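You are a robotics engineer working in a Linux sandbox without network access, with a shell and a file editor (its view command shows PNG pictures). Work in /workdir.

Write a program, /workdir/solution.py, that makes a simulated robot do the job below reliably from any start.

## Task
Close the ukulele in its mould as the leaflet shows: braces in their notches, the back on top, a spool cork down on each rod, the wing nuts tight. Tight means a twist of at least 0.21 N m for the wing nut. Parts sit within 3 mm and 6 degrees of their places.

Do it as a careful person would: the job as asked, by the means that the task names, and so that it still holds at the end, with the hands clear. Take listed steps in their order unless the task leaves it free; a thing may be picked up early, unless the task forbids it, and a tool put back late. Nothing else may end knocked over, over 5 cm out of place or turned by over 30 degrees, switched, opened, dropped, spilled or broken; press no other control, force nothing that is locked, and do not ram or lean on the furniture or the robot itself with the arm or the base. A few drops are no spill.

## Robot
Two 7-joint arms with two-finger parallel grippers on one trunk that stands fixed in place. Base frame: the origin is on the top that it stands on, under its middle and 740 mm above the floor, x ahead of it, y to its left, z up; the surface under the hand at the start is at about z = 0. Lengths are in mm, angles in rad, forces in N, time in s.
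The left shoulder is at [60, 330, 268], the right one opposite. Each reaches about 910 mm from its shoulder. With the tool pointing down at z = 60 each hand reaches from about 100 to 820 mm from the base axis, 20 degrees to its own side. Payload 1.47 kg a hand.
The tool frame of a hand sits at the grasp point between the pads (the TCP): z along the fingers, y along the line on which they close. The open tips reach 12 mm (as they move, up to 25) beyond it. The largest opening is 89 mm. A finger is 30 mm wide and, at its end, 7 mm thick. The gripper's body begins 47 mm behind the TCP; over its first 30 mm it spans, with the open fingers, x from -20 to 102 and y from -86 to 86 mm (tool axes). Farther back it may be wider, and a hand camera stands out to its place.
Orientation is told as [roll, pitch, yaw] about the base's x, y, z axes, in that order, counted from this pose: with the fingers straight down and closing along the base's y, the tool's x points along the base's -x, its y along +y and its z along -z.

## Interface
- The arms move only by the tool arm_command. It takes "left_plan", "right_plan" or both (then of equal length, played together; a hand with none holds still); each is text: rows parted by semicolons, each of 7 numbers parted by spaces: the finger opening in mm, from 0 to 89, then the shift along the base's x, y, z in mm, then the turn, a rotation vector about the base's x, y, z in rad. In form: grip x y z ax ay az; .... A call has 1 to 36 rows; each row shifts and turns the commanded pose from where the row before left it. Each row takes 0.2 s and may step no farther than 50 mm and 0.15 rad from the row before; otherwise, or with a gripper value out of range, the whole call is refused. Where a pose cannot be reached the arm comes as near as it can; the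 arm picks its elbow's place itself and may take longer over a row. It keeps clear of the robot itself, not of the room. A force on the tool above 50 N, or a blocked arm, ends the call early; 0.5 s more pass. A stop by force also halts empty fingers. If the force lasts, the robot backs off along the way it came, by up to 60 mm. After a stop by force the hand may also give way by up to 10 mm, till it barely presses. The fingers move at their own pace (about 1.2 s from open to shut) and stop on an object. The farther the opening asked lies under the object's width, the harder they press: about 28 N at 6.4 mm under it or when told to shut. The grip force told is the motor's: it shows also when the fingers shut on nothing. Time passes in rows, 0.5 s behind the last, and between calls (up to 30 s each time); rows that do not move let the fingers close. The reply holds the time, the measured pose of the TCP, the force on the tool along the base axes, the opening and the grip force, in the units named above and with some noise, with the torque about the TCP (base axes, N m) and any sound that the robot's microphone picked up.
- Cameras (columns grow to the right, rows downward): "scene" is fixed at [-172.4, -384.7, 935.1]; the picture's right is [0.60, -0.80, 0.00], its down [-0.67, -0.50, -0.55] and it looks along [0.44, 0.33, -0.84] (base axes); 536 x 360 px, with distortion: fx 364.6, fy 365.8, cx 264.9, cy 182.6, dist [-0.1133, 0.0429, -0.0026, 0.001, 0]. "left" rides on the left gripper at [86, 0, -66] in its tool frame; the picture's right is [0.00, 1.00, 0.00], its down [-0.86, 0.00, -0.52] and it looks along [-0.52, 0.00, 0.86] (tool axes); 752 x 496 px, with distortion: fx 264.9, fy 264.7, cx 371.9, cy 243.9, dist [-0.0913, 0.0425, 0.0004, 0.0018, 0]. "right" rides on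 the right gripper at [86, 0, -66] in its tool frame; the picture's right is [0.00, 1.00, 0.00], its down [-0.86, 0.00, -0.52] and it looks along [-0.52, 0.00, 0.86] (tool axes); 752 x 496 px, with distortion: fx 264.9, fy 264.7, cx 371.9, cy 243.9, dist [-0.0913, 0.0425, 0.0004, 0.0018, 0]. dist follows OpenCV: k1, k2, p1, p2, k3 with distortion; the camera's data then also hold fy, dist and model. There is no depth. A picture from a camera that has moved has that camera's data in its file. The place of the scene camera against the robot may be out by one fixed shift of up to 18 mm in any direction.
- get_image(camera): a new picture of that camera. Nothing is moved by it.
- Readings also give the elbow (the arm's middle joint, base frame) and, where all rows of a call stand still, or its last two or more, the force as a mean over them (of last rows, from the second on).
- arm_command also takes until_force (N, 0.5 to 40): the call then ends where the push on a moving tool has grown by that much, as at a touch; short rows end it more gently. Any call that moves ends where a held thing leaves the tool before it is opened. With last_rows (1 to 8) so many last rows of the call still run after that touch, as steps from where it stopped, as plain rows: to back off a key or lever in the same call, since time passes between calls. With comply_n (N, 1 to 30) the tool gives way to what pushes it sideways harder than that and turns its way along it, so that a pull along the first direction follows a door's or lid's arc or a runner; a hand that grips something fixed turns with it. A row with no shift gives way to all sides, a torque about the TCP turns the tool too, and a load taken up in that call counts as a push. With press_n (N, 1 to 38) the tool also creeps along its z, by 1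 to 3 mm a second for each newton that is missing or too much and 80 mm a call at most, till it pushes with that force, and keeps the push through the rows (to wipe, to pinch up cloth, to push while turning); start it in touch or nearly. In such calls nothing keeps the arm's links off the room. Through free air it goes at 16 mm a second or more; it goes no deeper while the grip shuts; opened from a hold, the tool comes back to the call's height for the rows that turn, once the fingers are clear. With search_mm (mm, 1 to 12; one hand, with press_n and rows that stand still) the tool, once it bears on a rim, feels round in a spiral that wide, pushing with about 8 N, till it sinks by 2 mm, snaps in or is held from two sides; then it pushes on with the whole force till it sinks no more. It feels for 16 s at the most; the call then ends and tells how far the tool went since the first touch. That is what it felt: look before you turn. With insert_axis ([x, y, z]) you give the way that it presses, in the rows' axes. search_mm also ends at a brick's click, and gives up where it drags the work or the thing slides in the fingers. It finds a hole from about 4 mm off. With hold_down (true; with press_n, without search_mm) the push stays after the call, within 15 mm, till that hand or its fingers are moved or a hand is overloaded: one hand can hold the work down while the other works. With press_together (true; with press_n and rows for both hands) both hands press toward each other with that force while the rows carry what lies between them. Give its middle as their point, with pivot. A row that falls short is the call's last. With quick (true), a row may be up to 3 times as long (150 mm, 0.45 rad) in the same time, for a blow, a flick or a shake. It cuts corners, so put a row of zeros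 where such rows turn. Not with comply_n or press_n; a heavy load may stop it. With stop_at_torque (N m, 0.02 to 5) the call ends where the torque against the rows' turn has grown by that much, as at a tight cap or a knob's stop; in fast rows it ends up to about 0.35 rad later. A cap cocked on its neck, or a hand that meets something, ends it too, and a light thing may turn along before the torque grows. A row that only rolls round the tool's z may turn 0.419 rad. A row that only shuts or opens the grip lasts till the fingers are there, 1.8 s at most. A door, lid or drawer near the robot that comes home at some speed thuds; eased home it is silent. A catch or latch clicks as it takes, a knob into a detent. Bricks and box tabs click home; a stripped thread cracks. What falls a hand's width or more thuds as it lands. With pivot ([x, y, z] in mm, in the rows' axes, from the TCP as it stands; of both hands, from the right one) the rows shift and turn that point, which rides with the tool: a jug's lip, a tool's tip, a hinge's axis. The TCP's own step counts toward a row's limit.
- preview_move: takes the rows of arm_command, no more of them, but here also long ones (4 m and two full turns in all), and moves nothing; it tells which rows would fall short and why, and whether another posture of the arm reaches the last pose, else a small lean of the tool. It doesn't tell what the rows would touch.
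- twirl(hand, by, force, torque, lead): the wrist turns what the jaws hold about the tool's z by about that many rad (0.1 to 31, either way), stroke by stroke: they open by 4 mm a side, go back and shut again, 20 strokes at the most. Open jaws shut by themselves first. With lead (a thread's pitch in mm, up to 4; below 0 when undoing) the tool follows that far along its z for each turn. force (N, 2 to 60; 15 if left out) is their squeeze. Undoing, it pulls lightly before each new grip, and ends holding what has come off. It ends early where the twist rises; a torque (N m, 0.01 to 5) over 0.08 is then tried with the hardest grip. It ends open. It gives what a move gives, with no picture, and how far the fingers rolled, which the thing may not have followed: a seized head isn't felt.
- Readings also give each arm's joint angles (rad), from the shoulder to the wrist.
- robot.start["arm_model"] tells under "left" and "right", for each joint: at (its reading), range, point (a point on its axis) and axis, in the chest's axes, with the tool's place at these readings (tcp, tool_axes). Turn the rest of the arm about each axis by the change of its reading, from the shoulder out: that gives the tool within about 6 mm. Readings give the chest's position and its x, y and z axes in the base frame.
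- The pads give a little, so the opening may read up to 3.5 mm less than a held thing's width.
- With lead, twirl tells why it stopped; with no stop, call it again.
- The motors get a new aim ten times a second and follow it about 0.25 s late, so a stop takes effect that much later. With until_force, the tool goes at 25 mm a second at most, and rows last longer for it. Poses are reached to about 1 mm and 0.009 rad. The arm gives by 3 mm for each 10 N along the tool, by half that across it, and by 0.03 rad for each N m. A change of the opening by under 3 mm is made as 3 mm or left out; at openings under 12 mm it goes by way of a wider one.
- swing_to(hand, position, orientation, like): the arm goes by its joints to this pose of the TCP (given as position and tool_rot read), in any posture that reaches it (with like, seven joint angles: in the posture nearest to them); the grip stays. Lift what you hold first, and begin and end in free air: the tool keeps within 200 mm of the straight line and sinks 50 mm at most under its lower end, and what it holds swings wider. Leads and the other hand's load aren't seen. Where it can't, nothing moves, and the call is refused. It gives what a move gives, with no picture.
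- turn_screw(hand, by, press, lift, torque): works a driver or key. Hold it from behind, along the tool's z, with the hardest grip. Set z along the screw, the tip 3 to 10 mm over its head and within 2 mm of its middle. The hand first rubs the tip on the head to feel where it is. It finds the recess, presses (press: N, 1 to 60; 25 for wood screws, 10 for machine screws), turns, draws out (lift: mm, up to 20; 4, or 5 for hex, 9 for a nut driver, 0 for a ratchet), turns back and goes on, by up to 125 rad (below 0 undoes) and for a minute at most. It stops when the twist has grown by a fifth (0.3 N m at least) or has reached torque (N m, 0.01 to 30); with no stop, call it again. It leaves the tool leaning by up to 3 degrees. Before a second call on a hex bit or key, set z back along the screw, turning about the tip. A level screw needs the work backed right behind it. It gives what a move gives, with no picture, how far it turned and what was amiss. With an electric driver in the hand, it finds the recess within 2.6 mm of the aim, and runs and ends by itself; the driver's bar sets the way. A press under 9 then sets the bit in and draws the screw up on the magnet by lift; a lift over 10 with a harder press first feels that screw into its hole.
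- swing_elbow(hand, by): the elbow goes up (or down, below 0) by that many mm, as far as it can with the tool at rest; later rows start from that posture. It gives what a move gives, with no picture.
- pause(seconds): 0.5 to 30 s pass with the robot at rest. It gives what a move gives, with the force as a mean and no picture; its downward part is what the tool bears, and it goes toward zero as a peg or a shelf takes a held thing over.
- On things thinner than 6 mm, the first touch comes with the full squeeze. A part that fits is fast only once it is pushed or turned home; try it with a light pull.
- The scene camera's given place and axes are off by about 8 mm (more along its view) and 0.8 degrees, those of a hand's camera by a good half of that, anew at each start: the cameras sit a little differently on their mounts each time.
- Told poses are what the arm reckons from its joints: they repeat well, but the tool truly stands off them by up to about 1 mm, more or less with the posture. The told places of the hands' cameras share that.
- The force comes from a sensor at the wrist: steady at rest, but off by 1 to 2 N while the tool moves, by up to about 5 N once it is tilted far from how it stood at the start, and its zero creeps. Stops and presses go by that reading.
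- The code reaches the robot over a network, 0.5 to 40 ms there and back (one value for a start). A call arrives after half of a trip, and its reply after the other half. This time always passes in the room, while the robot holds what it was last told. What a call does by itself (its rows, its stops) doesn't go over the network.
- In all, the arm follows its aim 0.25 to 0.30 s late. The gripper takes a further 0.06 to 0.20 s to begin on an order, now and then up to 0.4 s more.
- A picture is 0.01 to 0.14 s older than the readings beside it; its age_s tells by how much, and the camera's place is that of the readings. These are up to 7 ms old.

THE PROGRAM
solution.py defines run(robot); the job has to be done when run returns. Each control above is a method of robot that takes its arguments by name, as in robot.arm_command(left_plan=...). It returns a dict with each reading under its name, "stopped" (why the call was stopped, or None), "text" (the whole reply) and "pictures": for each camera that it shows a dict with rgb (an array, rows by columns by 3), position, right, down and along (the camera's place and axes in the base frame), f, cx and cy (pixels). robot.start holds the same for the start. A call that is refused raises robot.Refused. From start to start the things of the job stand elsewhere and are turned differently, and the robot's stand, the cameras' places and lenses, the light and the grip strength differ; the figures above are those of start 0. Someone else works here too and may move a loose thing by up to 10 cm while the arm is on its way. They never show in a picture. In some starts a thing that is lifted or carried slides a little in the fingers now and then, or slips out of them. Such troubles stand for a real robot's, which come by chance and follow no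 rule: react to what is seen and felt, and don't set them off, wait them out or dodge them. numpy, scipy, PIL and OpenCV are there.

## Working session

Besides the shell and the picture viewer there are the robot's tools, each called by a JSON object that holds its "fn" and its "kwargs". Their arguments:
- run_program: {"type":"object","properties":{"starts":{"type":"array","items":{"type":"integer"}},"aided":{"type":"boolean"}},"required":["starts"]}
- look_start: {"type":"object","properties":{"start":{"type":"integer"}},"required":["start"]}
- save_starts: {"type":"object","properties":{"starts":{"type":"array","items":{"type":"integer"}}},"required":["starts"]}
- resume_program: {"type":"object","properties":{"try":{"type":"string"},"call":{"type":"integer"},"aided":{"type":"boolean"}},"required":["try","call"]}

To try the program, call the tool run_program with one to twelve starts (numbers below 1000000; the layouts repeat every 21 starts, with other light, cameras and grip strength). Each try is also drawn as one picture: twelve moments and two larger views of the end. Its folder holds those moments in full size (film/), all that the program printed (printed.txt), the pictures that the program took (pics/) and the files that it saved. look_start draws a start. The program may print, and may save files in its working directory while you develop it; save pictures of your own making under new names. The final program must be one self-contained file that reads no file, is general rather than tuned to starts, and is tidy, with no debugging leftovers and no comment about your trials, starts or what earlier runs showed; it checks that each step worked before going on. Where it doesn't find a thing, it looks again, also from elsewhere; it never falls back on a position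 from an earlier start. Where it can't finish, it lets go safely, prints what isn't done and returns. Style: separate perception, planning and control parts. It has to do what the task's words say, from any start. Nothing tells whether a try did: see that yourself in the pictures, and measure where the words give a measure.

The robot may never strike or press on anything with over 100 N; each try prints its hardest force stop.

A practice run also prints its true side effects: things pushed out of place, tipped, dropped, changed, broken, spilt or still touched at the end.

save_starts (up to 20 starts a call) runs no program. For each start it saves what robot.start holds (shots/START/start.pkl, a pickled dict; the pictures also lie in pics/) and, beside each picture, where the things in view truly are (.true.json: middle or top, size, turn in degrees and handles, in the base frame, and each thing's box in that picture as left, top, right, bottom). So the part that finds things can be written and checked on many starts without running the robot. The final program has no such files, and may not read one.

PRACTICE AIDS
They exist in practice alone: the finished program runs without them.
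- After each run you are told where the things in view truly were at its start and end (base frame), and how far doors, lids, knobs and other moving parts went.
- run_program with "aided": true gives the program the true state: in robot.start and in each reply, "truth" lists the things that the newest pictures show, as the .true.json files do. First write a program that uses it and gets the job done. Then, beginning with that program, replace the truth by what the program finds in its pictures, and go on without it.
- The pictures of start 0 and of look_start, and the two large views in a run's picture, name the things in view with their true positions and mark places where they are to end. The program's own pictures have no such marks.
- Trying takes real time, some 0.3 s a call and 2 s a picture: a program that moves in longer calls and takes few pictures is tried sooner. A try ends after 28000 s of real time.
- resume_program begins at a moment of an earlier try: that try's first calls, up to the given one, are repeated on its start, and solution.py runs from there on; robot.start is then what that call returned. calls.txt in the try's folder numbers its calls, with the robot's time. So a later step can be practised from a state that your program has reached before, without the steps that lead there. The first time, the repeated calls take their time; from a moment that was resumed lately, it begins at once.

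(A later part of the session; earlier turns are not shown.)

```bash
cd /workdir && ls && wc -l src/*.py && cat dev/mk.sh && cat dev/p1.py && cat dev/x4.py && cat dev/dry.py
```

```text
__pycache__
bak
dev
dump.py
pics
runs
shots
solution.py
src
start0
v
   128 src/10_head.py
   127 src/20_robot.py
   153 src/30_things.py
    17 src/35_grid.py
   202 src/40_picture.py
   218 src/50_find.py
    44 src/52_check.py
   111 src/55_bench.py
   134 src/60_space.py
    45 src/62_views.py
   126 src/64_grasps.py
   261 src/66_moves.py
   139 src/70_hand.py
   241 src/75_rig.py
   282 src/77_handling.py
   128 src/80_job.py
  2356 total
#!/bin/sh
# usage: mk.sh [extra.py]
cat src/*.py $1 dev/am2.py dev/rec.py > solution.py; python3 -m py_compile solution.py
"""offline planning on the survey maps"""
import sys; sys.path.insert(0,'dev')
from sv import *
from fake2 import F
def state(n):
    st=pickle.load(open(f'runs/{runof(n)}/state.pkl','rb')); rob=F(n%21); rig=S.Rig(rob)
    rig.mould,rig.bench.carved,rig.bench.mat_views=st['mould'],st['carved'],st['mat_views']
    rig.parts=[S.Part(KINDS[k],T,r) for k,T,r,b in st['parts']]
    for p in rig.parts: rig.bench.take_out(p,[])
    rig.update_space(); return rob,rig
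def hn(r): return 'LR'[int(r.arm.points[0,1]<0)]
def describe(m):
    g=m.grasp; T=m.reach.pose; pit=np.degrees(np.arcsin(T[2,0])); d=m.delivery
    return '%s %s r%d %s cost %.1f (%.1f,%.1f) pitch %.0f op %.0f hov %d/%d q5 %.1f/%.1f -> %s'%(m.part.kind.name,S.place(m.part.pose)[:2].round(),m.part.rest,hn(m.reach),m.cost,m.reach.cost,d.reach.cost,pit,g.opening,m.reach.approach[2],d.reach.approach[2],m.reach.joints[4],d.reach.joints[4],'seat' if d.seat else 'PASS '+describe(d.passed) if d.passed else ('up ' if g.use=='stand' else 'cramped ' if g.cramped else 'RELAY ')+str(S.place(d.laid.pose)[:2].round()))
if __name__=='__main__':
  lim=float(sys.argv[1])
  for n in map(int,sys.argv[2:]):
    rob,rig=state(n); t=time.time(); fixed=[]; count=0; relays=0
    for seats in S.seats_by_step():
        while any(s.part is None for s in seats):
            op=[s for s in seats if s.part is None]; parts=[p for p in rig.parts if p not in fixed and any(s.kind is p.kind for s in op)]
            t1=time.time(); PL=S.Planner([rig.lone_mover(h) for h in rig.hands],rig.mould,rig.floor,op,rig.on_mat,[]); m=PL.best_move(parts); count+=1
            if m is None or count>40:
                print(n,'NO MOVE',[(p.kind.name,S.place(p.pose)[:2].round(),p.rest) for p in parts],round(time.time()-t1))
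                for p in parts: rig.parts.remove(p)
                rig.update_space(); break
            d=m.delivery; relays+=bool(d.laid and m.grasp.use!='stand')
            if max(m.reach.cost,d.reach.cost)>lim or d.passed or m.grasp.cramped or time.time()-t1>12: print(n,describe(m),'t %.0f'%(time.time()-t1))
            h=[h for h in rig.hands if h.arm is m.reach.arm][0]; part=m.part
            try:
                h.readings[h.name+'_opening']=m.grasp.opening; rig.go(h,m.reach.joints,m.reach.approach); rig.parts.remove(m.part); rig.update_space()
                h.held=S.Part(m.part.kind,S.inverse(m.grasp.tool)); h.readings[h.name+'_opening']=m.grasp.width; rig.go(h,d.reach.joints,d.reach.approach)
                if d.passed:
                    m=d.passed; d=m.delivery; o=rig.other(h); o.readings[o.name+'_opening']=30
                    if not rig.swing(o,m.reach.joints): print('no way to take')
                    h.held=None; h=o; rig.go(h,d.reach.joints,d.reach.approach)
            except S.Trouble as e: print(n,'TROUBLE',e,'held' if h.held else 'empty',describe(m))
            h.held=None
            if part in rig.parts: rig.parts.remove(part)
            if d.seat: d.seat.part=S.Part(m.part.kind,rig.mould@d.seat.pose); fixed.append(d.seat.part); rig.parts.append(d.seat.part)
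            else: rig.parts.append(d.laid)
            rig.update_space()
    print(n,'moves',count,'relays',relays,'swings',rob.sw,'time',round(time.time()-t),flush=True)
# ---- development hooks ----
import sys as _sys, zlib as _zl
_KINDS={k.name:k for k in BRACES+[BACK,SPOOL,NUT,BRACE_REST]}
def _pt(p): return p and (p.kind.name,p.pose.copy(),p.rest,float(p.belief))
def _snap(job):
    rig=job.rig; r=rig.hands[0].robot
    return dict(call=sum(l[0] not in('note','start') for l in r.log)+r.__dict__.get('base',0),mould=rig.mould,maps=_zl.compress(_pk.dumps((rig.bench.carved,rig.bench.mat_views>0))),parts=[_pt(p) for p in rig.parts],
      seats=[[(s.part and rig.parts.index(s.part),s.done) for s in step] for step in job.steps],start=r.__dict__.get('first',r.log[0][2]),surveys=rig.surveys,
      hands={h.name:(h.camera.mount,h.camera.mat_colour,h.camera.frame,h.grip,h.told_aim,0) for h in rig.hands},readings={k:v for k,v in rig.hands[0].readings.items() if k not in('pictures','truth')})
def _restore(robot,s):
    robot.start=dict(s['start']); robot.first=s['start']; robot.base=s['call']; job=Job(robot); rig=job.rig
    rig.hands[0].readings.update(s['readings']); rig.mould=s['mould']; rig.surveys=s['surveys']
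    c,m=_pk.loads(_zl.decompress(s['maps'])); rig.bench.carved,rig.bench.mat_views=c,m.astype(np.uint8)
    rig.parts=[Part(_KINDS[k],T,r,b) for k,T,r,b in s['parts']]
    for step,ii in zip(job.steps,s['seats']):
        for seat,(i,seat.done) in zip(step,ii): seat.part=None if i is None else rig.parts[i]
    for h in rig.hands: c=h.camera; c.mount,c.mat_colour,c.frame,h.grip,h.told_aim,_=s['hands'][h.name]
    rig.update_space(); return job
_look=Rig.look
def _look2(self,hand):
    f=_sys._getframe(1); f=f.f_back if f.f_code.co_name=='look_at_held' else f; L=f.f_locals
    hand.robot.note(tag=f.f_code.co_name,held=_pt(hand.held),part=_pt(L.get('part')) if isinstance(L.get('part'),Part) else None,goal=L.get('goal'),pose=hand.pose)
    return _look(self,hand)
Rig.look=_look2
_adv=Job.advance
def _adv2(self,seats):
    self.rig.hands[0].robot.note(tag='snap',snap=_snap(self)); return _adv(self,seats)
Job.advance=_adv2
_pick=pick
def pick(rig,hand,move):
    d=move.delivery; what='%s%d %s %s c%.1f %s'%(move.part.kind.name,move.part.rest,place(move.part.pose)[:2].round().astype(int),hand.name[0],move.cost,'seat' if d.seat else 'pass' if d.passed else move.grasp.use)
    hand.robot.note(tag='move',what=what,grasp=move.grasp.tool,reach=move.reach.pose,to=d.reach.pose); return _pick(rig,hand,move)
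_print=print
def print(*a):
    f=_sys._getframe(1); job=f.f_locals.get('self') or f.f_locals.get('job')
    if isinstance(job,Job):
        r=job.rig.hands[0]; r.robot.note(tag='print',text=' '.join(map(str,a))); a=('[%d]'%r.readings['time'],)+a
    _print(*a)
"""dry.py N: runs the dev solution's job on a kinematic fake (no contact, stale pictures) to catch slips of the pen"""
import sys,pickle,importlib.util,numpy as np,glob,os,time
from scipy.spatial.transform import Rotation as Rot
spec=importlib.util.spec_from_file_location('sol','/workdir/solution.py'); S=importlib.util.module_from_spec(spec); sys.modules['sol']=S; spec.loader.exec_module(S)
n=int(sys.argv[1])
class F:
    class Refused(Exception): pass
    def __init__(s):
        s.start=pickle.load(open(f'/workdir/shots/{n%21}/start.pkl','rb')); s.st={k:v for k,v in s.start.items() if k!='pictures'}; s.tw=0; s.calls=0
    def H(s,h): return [x for x in job.rig.hands if x.name==h][0]
    def put(s,h,T):
        s.st[h+'_position']=S.place(T); s.st[h+'_tool_rot']=Rot.from_matrix((T@S.POINTING_DOWN)[:3,:3]).as_euler('xyz')
    def swing_to(s,hand,position,orientation,like):
        s.st.update({hand+'_joint angles':like,hand+'_position':position,hand+'_tool_rot':orientation,'stopped':None}); return dict(s.st)
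    def pause(s,seconds): return dict(s.st)
    def get_image(s,camera):
        H=s.H(camera); C=H.told_pose@H.camera.mount; return dict(pictures={camera:dict(s.start['pictures'][camera],position=C[:3,3],right=C[:3,0],down=C[:3,1],along=C[:3,2])})
    def arm_command(s,left_plan=None,right_plan=None,until_force=None,stop_at_torque=None,**kw):
        h='left' if left_plan else 'right'; H=s.H(h); rows=np.array([r.split() for r in (left_plan or right_plan).split(';')],float); T=H.told_aim; q=H.joints; s.st['stopped']=None
        assert len(rows)<=36 and (S.norm(rows[:,1:4])<=50).all() and all(S.norm(r[4:])<=(.419 if abs(S.unit(r[4:])@T[:3,2])>.99 else .15) for r in rows),rows
        for r in rows:
            T=S.pose(S.place(T)+r[1:4],Rot.from_rotvec(r[4:]).as_matrix()@T[:3,:3]); Q=H.arm.postures(T,margin=0.02)
            if len(Q): q=Q[S.norm(Q-q).argmin()]
        f=sys._getframe(1); names={}
        while f: names[f.f_code.co_name]=f.f_locals; f=f.f_back
        if until_force and ('insert' in names or 'start_nut' in names or 'lay' in names): T=S.shift(z=4)@T; s.st['stopped']='force'
        if 'thread_holds' in names: T=H.told_pose
        if stop_at_torque and names.get('run_down',{}).get('_',9)>2: s.st['stopped']='torque'; T=T@S.turn(S.Z,-1); Q=H.arm.postures(T,margin=0.02); q=Q[S.norm(Q-q).argmin()]
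        s.tw=s.tw-.9*rows[:,6].sum() if 'tighten' in names else 0
        s.st[h+'_ft_torque']=[0,0,s.tw]; s.st[h+'_mean force']=[0,0,-6 if rows[0,3]==2.5 else 0]
        g=rows[-1,0]
        if g>0: s.st[h+'_opening']=g
        elif 'close_on' in names: s.st[h+'_opening']=names['close_on']['grasp'].width
        elif not H.held: s.st[h+'_opening']=13.7
        s.put(h,T); s.st[h+'_joint angles']=q; return dict(s.st)
rob=S._Rec(F()); job=S.Job(rob); rig=job.rig
st=pickle.load(open(sorted(glob.glob(f'/workdir/runs/*_start{n}/state.pkl'))[-1],'rb'))
rig.mould,rig.bench.carved,rig.bench.mat_views=st['mould'],st['carved'],st['mat_views']
rig.parts=[S.Part(S._KINDS[k],T,r) for k,T,r,b in st['parts']]
for p in rig.parts: rig.bench.take_out(p,[])
rig.update_space()
_fit=S.fit; S.fit=lambda *a,**k:_fit(*a,**k)*0; _ag=S.agreement; S.agreement=lambda *a,**k:_ag(*a,**k)*0+.9
t=time.time(); job.work(); job.retire(); print('calls',len([l for l in rob.log if l[0]!='note']),'pics',sum(l[0]=='get_image' for l in rob.log),round(time.time()-t),'s')
s=[l[1]['snap'] for l in rob.log if l[1].get('tag')=='snap'][3]; S._restore(S._Rec(F()),s); print(len(pickle.dumps(s)))
```

```bash
cd /workdir && cat src/64_grasps.py src/66_moves.py
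```

```text
# ======================================================================================
# Planning: grasps
# ======================================================================================

STAND_UP = 1.08  # the pitch at which a part that was taken lying is put down, so that it falls upright
NUT_ROLL = 4.4  # how far the wrist has to be able to turn over a nut


@dataclass(eq=False)
class Grasp:
    """The tool's pose in a part's frame, the part's width there, and the opening to come with.

    Its use tells what it is good for besides carrying: to 'seat' the part, to 'stand' it up, or to 'pass' it
    to the other hand; one that is to 'drag' the part only lies on it. The tool sinks so much farther, till it touches."""
    tool: np.ndarray
    width: float
    opening: float
    cost: float
    use: str = 'carry'
    sink: float = 0.0


def pinch(x, y, low, yaw, pitch, width):
    """The tool pose whose finger tips, shut on that width, meet over (x, y) and end at the height low."""
    lean, toward_corner = tool_pose((0, 0, 0), yaw, pitch), np.clip(pitch * 30, -11, 11)
    tip = carry(lean, (-toward_corner, 0, finger_reach(width)))
    return shift(*((x, y, low + (15 - abs(toward_corner)) * abs(math.sin(pitch))) - tip)) @ lean


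BY_THE_HUB = Grasp(pinch(0, 0, 2.5, 0, 0, 13), 13, 42, 0)  # opened so far, the fingers pass round a nut's wings


@functools.cache
def grasps_of(kind, rest):
    """The ways to take a part that lies in one of its rests."""
    found, quarter = [], math.pi / 2
    upright, leaning, steep = (0,), (0.15, 0.3, -0.15, -0.3), (0.55, -0.5, 0.8)
    any_pitch = upright + leaning + steep

    def add(use, x, y, low, yaws, pitches, width, rooms, cost=0.0):
        for yaw, pitch, (rank, room) in itertools.product(yaws, pitches, enumerate(rooms)):
            tool = inverse(kind.rests[rest]) @ pinch(x, y, low, yaw, pitch, width)
            found.append(Grasp(tool, width, round(width + room), cost + 2.5 * abs(pitch) + 0.3 * rank, use))

    if kind in BRACES:
        end = kind.length / 2
        for x, (low, cost) in itertools.product((0, 12, -12, end - 30, 30 - end, end - 12, 12 - end),
                                                ((1.5, 0), (4, 1)) if rest else ((3, 0), (6.5, 0.6))):
            if rest:
                add('pass' if abs(x) > 14 else 'carry', x, 0, low, (0, math.pi), any_pitch, 13, (17, 9), cost + 0.5)
            else:
                add('seat' if abs(x) < 15 else 'carry', x, 0, low, (0, math.pi), upright + leaning, 7, (17, 9), cost + abs(x) / 30)
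                add('carry', x, 0, low, (0, math.pi), steep, 7, (17, 9), cost + abs(x) / 30)
    elif kind is BACK:
        add('seat', 0, -8.5, 8, (quarter, -quarter), any_pitch, 22, (22,))
    elif kind is SPOOL:
        add('seat', 0, 0, 4, (0,), upright + leaning + steep[:2], 37, (18, 10))
        add('carry', 0, 0, 4, (0,), steep[2:], 37, (18, 10))
    elif rest == UPRIGHT:
        add('seat', 0, 0, 10.3, (0, math.pi), upright, 2.6, (19,))
        add('carry', 0, 0, 10, (0, math.pi), leaning + steep, 2.6, (19,))
        add('carry', 0, 0, 7, (quarter, -quarter), any_pitch, 32.6, (14,), 0.5)
    else:
        if rest > TIPPED:  # the tool rolls half as far as the nut, with one finger on the mat
            roll = turn(Y, -math.asin(kind.rests[rest][2, 0]) / 2)
            tool = inverse(kind.rests[rest]) @ shift(0, -12, 5.4) @ roll @ pinch(0, 0, 0, quarter, 0, 32.6)
            found.append(Grasp(tool, 32.6, 47, 0, 'stand', sink=3.5))
        else:
            add('stand' if rest == LYING else 'carry', 0, -12, 1.3, (quarter,), upright, 32.6, (14, 9))
        add('carry', 0, 0, 1.3, (0, math.pi), any_pitch, 16.8, (14, 9), 0.3)
        for yaw in np.radians(range(0, 360, 10)):
            points = carry(turn(Z, -yaw) @ kind.rests[rest], kind.points)
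            a, b = points[points[:, 1].argmin()], points[points[:, 1].argmax()]
            width, skew = b[1] - a[1], abs(b[0] - a[0])
            for slack in (0, 1, -1) if skew < 0.65 * width else ():
                x, y, _ = carry(turn(Z, yaw), (a + b) / 2 + slack * (12.5 - skew / 2) * X)
                add('carry', x, y, 1.3, (yaw,), any_pitch if not slack else upright + leaning, width, (14, 9),
                    0.2 + 2 * skew / width + 0.3 * abs(slack))
    return found


@functools.cache
def drags_of(kind, rest):
    """The shifts in its spot's frame by which a part can be dragged, and the ways to lay the shut fingers on it.

    A brace is dragged out of a narrow place. A tipped nut that is drawn by its hub rolls back onto its side."""
    points = carry(kind.rests[rest], kind.points)
    top = points[points[:, 2].argmax()]
    if kind in BRACES:
        ways = [length * X for length in (50, -50, 100, -100, 140, -140)] + [30 * Y, -30 * Y] * rest
        touches = [shift(x, 0, top[2]) for x in (0, kind.length / 2 - 20, 20 - kind.length / 2)]
    elif rest == TIPPED:
        ways, touches = [11 * Y], [shift(0, top[1] - 3, top[2]) @ turn(Z, math.pi / 2)]
    else:
        return [], []
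    grasps = []
    for touch, yaw, roll in itertools.product(touches, (0, math.pi), (0, 0.3, -0.3, 0.6, -0.6)):
        edge = shift(0, math.copysign(6.5, roll) if roll else 3.5)
        tool = inverse(kind.rests[rest]) @ touch @ turn(Z, yaw) @ turn(X, roll) @ edge @ pinch(0, 0, 0, 0, 0, 0)
        grasps.append(Grasp(tool, 0, 0, abs(roll), 'drag', sink=4))
    return ways, grasps


@functools.cache
def receiving_grasps(kind, given):
    """The ways in which the other hand can take a brace by its sides, that is held by its edges."""
    given_x = place(given.tool)[0]
    x = given_x - math.copysign(46, given_x) if abs(given_x) < 46 else 0
    return [Grasp(turn(X, flip) @ shift(z=-6.5) @ pinch(x, 0, 3, yaw, 0, 7), 7, 30, 0)
            for flip in (0, math.pi) for yaw in (0, math.pi)]


def part_balls(part):
    """Balls that cover a part."""
    points = part.kind.points
    if part.kind in BRACES:
        points = np.linspace(-X, X, 15) * part.kind.length / 2
    elif len(points) > 30:
        points = points[::len(points) // 24]
    return np.c_[carry(part.pose, points), np.full(len(points), BLADE if part.kind in BRACES else 2)]


def laden_balls(kind, grasp, opening):
    return np.vstack([tool_balls(opening), part_balls(Part(kind, inverse(grasp.tool)))])


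# ======================================================================================
# Planning: moves of parts
# ======================================================================================

@dataclass(eq=False)
class Reach:
    """A pose of an arm's tool, the shift from there to where it comes in, and its posture at that point."""
    arm: Arm
    pose: np.ndarray
    approach: np.ndarray
    joints: np.ndarray
    cost: float


@dataclass(eq=False)
class Delivery:
    """Where a held part goes: into a seat, down on the bench as the part `laid`, or to the other hand's move."""
    reach: Reach
    cost: float
    seat: Seat = None
    laid: Part = None
    passed: 'Move' = None


@dataclass(eq=False)
class Move:
    """Taking a part and delivering it."""
    part: Part
    grasp: Grasp
    reach: Reach
    delivery: Delivery
    cost: float


def cheapest(options, work_out, patience, most=200):
    """Works out options, each with its least cost, from the cheapest on, till some have worked."""
    found = []
    for least, option in sorted(options, key=lambda option: option[0])[:most]:
        if not np.isfinite(least) or len(found) >= patience or any(least > result.cost for result in found):
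            break
        result = work_out(least, option)
        if result is not None:
            found.append(result)
    return min(found, key=lambda result: result.cost, default=None)


class Planner:
    """Chooses the hand, the grasp and the postures that bring a part toward one of the open seats."""

    RELAY_COST = 3.0

    def __init__(self, movers, mould, floor, seats, on_mat, shunned):
        self.movers, self.mould, self.floor, self.seats, self.shunned = movers, mould, floor, seats, shunned
        self.space = movers[0].space
        self.fixed = np.unique(np.vstack([mover.others for mover in movers]), axis=0)
        self.depots = self.open_spots(on_mat)
        for name in ('into_seat', 'onto_bench', 'to_other_hand', 'from_depot'):
            setattr(self, name, functools.cache(getattr(self, name)))

    def open_spots(self, on_mat):
        """Frames on the mat, well apart, with much room round them, and a cost for each."""
        spots = around(place(self.mould), 450, 10).at(0).reshape(-1, 3)
        spots = spots[on_mat(spots) & (spots[:, 0] > 60)]
        room, high_room = self.space.clearance(spots + Z), self.space.clearance(spots + 60 * Z)
        from_robot = np.min([norm(spots[:, :2] - foot[:2]) - radius for foot, radius in
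                             [(CAMERA_POST[0], 130)] + [(mover.arm.points[0], 260) for mover in self.movers]], 0)
        costs = (np.maximum(55 - room, 0) / 25 + np.maximum(120 - high_room, 0) / 60 + np.maximum(-from_robot, 0) / 40
                 + norm(spots - place(self.mould)) / 1000)
        kept = []
        for i in np.argsort(np.where(room > 32, costs, np.inf))[:1500]:
            if room[i] > 32 and len(kept) < 24 and all(norm(spots[i] - spots[j]) > 40 for j in kept):
                kept.append(i)
        return [(costs[i], pose(spots[i]) @ turn(Z, yaw)) for i in kept for yaw in np.radians(range(0, 360, 30))]

    def tightness(self, poses, opening, blades=True):
        """A cost for little room round the tool at each pose; infinite where there is none."""
        balls, gap = tool_balls(opening), self.movers[0].tool_gap
        body = balls[balls[:, 3] > BLADE]
        middles = body[:, :3] @ transposed(poses[:, :3, :3]) + poses[:, None, :3, 3]
        body = np.minimum(gap(poses, body), ball_gaps(middles, body[:, 3], self.fixed[:, :3], self.fixed[:, 3]) - 6)
        tips = gap(poses, balls[balls[:, 3] <= BLADE]) if blades else 5
        cost = np.interp(body, (-2, 6, 25), (5, 1.5, 0)) + np.interp(tips, (0.3, 1.5, 4), (2, 0.7, 0))
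        return np.where((body > -2) & (tips > 0.3), cost, np.inf)

    def distrust(self, mover, poses):
        """A cost for each pose that is like one at which this arm has failed before."""
        cost = np.zeros(len(poses))
        for tried in self.shunned:
            near = norm(poses[:, :3, 3] - place(tried.pose)) < 25
            alike = (poses[:, :3, :3] * tried.pose[:3, :3]).sum((1, 2)) > 1 + 2 * math.cos(0.2)
            cost += (tried.arm is mover.arm) * near * (0.3 + 1.5 * alike)
        return cost

    def reach(self, mover, T, balls, cost, roll=0.0):
        """The best way for an arm to come straight down to a pose, or None."""
        hovers = np.array([90, 130, 180, 240, 300])
        gaps = np.minimum(mover.tool_gap(np.array([shift(z=z) @ T for z in hovers]), balls), 26)
        for hover in sorted({hovers[gaps.argmax()], hovers[0]}, reverse=True):
            path = [shift(z=z) @ T for z in np.linspace(hover, 0, 2 + hover // 60)]
            postures, costs = mover.postures(path, balls[:len(OPEN_TOOL)], roll)
            if len(costs):
                costs = costs + 0.05 * mover.travel(mover.joints, postures) + (26 - gaps[hovers == hover][0]) / 10
                return Reach(mover.arm, T, hover * Z, postures[costs.argmin()], cost + costs.min())
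        return None

    def into_seat(self, mover, kind, grasp):
        """The best seat for a part in that grasp. Over a nut's seat the tool needs room to turn."""
        rolls = np.linspace(0, NUT_ROLL, 9) if kind is NUT else np.zeros(1)
        options = []
        for seat in self.seats:
            for yaw in seat.yaws if seat.kind is kind else ():
                T = self.mould @ seat.pose @ turn(Z, yaw) @ grasp.tool
                poses = np.array([shift(z=-12 * (kind is NUT)) @ T @ turn(Z, roll) for roll in rolls])
                cost = self.tightness(poses, (BY_THE_HUB if kind is NUT else grasp).opening, blades=kind is not NUT).max()
                far = max(norm(place(T) - mover.arm.points[0]) - 450, 0)
                options.append((cost + far / 300 + self.distrust(mover, T[None])[0], (seat, T)))

        def work_out(cost, option):
            reach = self.reach(mover, option[1], laden_balls(kind, grasp, grasp.width), cost, rolls[-1])
            return reach and Delivery(reach, reach.cost, seat=option[0])

        return cheapest(options, work_out, 8)

    def from_depot(self, kind, rest, index, relays):
        return self.move(Part(kind, self.depots[index][1] @ kind.rests[rest], rest), relays, patience=2)

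    def onto_bench(self, mover, kind, rest, grasp, relays, side):
        """The best open spot to put a part down on, from which it can go on with so many more relays.

        It is better not carried over the mould, but left on the side (of y) that it comes from."""
        touching = kind.rests[rest]
        if grasp.use == 'stand':
            rest, rim = UPRIGHT, kind.shape.solids[0][:, 1].max()
            touching = shift(0, -rim) @ turn(X, math.pi / 2 - STAND_UP) @ shift(0, rim) @ kind.rests[rest]
        relay_cost = self.RELAY_COST * (3 if rest == TIPPED else 1)  # that one has yet to be rolled back
        rest = min(rest, LYING)
        outline = part_balls(Part(kind, kind.rests[rest]))[:, :3] * (1, 1, 0)
        costs, frames = (np.array(column) for column in zip(*self.depots))
        room = self.space.clearance(outline @ transposed(frames[:, :3, :3]) + frames[:, None, :3, 3]).min(1)
        poses = frames @ touching @ grasp.tool
        wrist = norm((poses[:, :3, 3] - 200 * poses[:, :3, 2] - mover.arm.points[0])[:, :2])
        costs = (costs + np.where(room > 15, np.maximum(35 - room, 0) / 20, np.inf) + abs(wrist - 380) / 250
                 + self.tightness(poses, grasp.opening) + self.distrust(mover, poses)
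                 + 0.6 * (side * (frames[:, 1, 3] - place(self.mould)[1]) < 0))

        def work_out(cost, index):
            reach = self.reach(mover, poses[index], laden_balls(kind, grasp, grasp.width), cost)
            onward = reach and self.from_depot(kind, rest, index, relays)
            return onward and Delivery(reach, reach.cost / 2 + onward.cost + relay_cost, laid=onward.part)

        return cheapest(zip(costs, range(len(costs))), work_out, 3, 60)

    def to_other_hand(self, mover, kind, grasp):
        """Where both hands can meet, each leaning away from the other, to pass a brace on."""
        other = self.movers[mover is self.movers[0]]
        balls, options = laden_balls(kind, grasp, grasp.width), []
        for spot, yaw, taken in itertools.product(corners((220, 300, 380), range(-160, 161, 80), (140, 210, 290)),
                                                  (0, math.pi), receiving_grasps(kind, grasp)):
            for roll in np.radians((45, 135, 225, 315)):
                T = pose(spot) @ turn(Z, yaw) @ turn(X, roll)
                ways = [(T @ g.tool)[:3, 2] * (1, np.sign(m.arm.points[0, 1]), 1) for g, m in ((grasp, mover), (taken, other))]
                if np.max(ways, 0)[1:].max() < 0:
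                    cost = spot[2] / 200 + abs(spot[1]) / 200 + np.maximum(60 - self.space.clearance(spot * (1, 1, 0)), 0) / 60
                    options.append((cost, (T, taken)))

        def work_out(cost, option):
            T, taken = option
            if min(mover.tool_gap(T @ grasp.tool, balls), mover.tool_gap(T @ taken.tool, OPEN_TOOL)) < 30:
                return None
            postures, costs = mover.postures([T @ grasp.tool], balls, margin=25)
            if not len(costs):
                return None
            offer = Reach(mover.arm, T @ grasp.tool, np.zeros(3), postures[0], cost + costs[0])
            beside = Mover(other.arm, other.joints, self.space, mover.arm.all_balls(offer.joints, tool_balls(grasp.width)))
            postures, costs = beside.postures([T @ taken.tool @ shift(z=-z) for z in (80, 40, 0)],
                                              tool_balls(taken.opening), margin=4)
            onward = len(costs) and self.onto_bench(other, kind, UPRIGHT, taken, 0, 0)
            if not onward:
                return None
            reach = Reach(other.arm, T @ taken.tool, -80 * (T @ taken.tool)[:3, 2], postures[0], costs[0])
            passed = Move(Part(kind, T), taken, reach, onward, reach.cost + onward.cost)
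            return Delivery(offer, offer.cost + passed.cost, passed=passed)

        return cheapest(options, work_out, 3)

    def deliver(self, mover, part, grasp, relays):
        """The best delivery for a part in a grasp; with relays it is put down so many times on its way."""
        if not relays:
            return self.into_seat(mover, part.kind, grasp)
        if relays == 1 and grasp.use == 'pass':
            return self.to_other_hand(mover, part.kind, grasp)
        side = np.sign(place(part.pose)[1] - place(self.mould)[1])
        return self.onto_bench(mover, part.kind, part.rest, grasp, relays - 1, side)

    def move(self, part, relays, patience=5):
        """The best move for a part, with so many relays, or None."""
        uses = ({'seat'} if not relays else {'stand', 'pass'} if relays == 1 and part.rest else {'seat', 'carry', 'pass'})
        grasps = [grasp for grasp in grasps_of(part.kind, part.rest) if grasp.use in uses]
        yaws = np.radians(range(0, 360, 15)) if part.kind is SPOOL and part.rest == UPRIGHT else [0]
        options = []
        for opening in {grasp.opening for grasp in grasps}:
            group = [(grasp, yaw) for grasp in grasps if grasp.opening == opening for yaw in yaws]
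            poses = np.array([part.pose @ turn(Z, yaw) @ grasp.tool for grasp, yaw in group])
            costs = self.tightness(poses, opening)
            options += [(grasp.cost + cost, (mover, grasp, T)) for mover in self.movers
                        for (grasp, _), T, cost in zip(group, poses, costs + self.distrust(mover, poses))
                        if norm(place(T) - 200 * T[:3, 2] - mover.arm.points[0]) < 760]

        def work_out(cost, option):
            mover, grasp, T = option
            reach = self.reach(mover, T, laden_balls(part.kind, grasp, grasp.opening), cost)
            delivery = reach and self.deliver(mover, part, grasp, relays)
            return delivery and Move(part, grasp, reach, delivery, reach.cost + delivery.cost)

        return cheapest(options, work_out, 2 if relays else patience)

    def can_slide(self, part, way):
        """Whether nothing stands in the way of a part that slides by a shift of its spot's frame."""
        flat = part_balls(Part(part.kind, part.kind.rests[part.rest]))[:, :3] * (1, 1, 0)
        swept = np.vstack([flat + share * way for share in np.linspace(0, 1, 20)])
        swept = swept[(abs(swept) > abs(flat).max(0) + 10).any(1)]
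        return bool((self.space.clearance(carry(part.spot, swept + 2 * Z)) > 2.5).all())

    def drag(self, part, relays):
        """The best way to drag a part to where it can go on with so many more relays, or None."""
        (ways, grasps), balls, options = drags_of(part.kind, part.rest), tool_balls(0), []
        rest = min(part.rest, LYING)
        for way in ways:
            there = Part(part.kind, part.spot @ shift(*way) @ part.kind.rests[rest], rest)
            onward = self.can_slide(part, way) and self.move(there, relays, patience=2)
            for grasp in grasps if onward else ():
                poses = np.array([part.spot @ shift(*share * way) @ part.kind.rests[part.rest] @ grasp.tool
                                  for share in np.linspace(0, 1, 15)])
                tips = np.vstack([carry(T, balls[balls[:, 3] == 0, :3]) for T in poses])
                if (tips[:, 2] > self.floor.height(tips) + 1.5).all():
                    cost = grasp.cost + onward.cost + norm(way) / 150 + self.tightness(shift(z=4) @ poses, 0).max()
                    options += [(cost + self.distrust(mover, poses[:1])[0], (mover, grasp, poses, there))
                                for mover in self.movers]

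        def work_out(cost, option):
            mover, grasp, poses, there = option
            hover = 90 * Z
            path = [shift(*hover) @ poses[0], *poses[::7], shift(*hover) @ poses[-1]]
            postures, costs = mover.postures(path, balls)
            if not len(costs):
                return None
            start, end = (Reach(mover.arm, T, hover, postures[0], costs[0]) for T in (poses[0], poses[-1]))
            return Move(part, grasp, start, Delivery(end, cost, laid=there), cost + costs[0] + self.RELAY_COST / 2)

        return cheapest(options, work_out, 4)

    def best_move(self, parts):
        """The cheapest move for any of the parts, or None. More relays are tried only if that is dear."""
        best = None
        for relays, part in itertools.product(range(3), parts):
            if best is None or best.cost > 2.5 + (self.RELAY_COST + 2) * relays:
                moves = [best, self.move(part, relays), relays and self.drag(part, relays - 1)]
                best = min(filter(None, moves), key=lambda move: move.cost, default=None)
        return best
```

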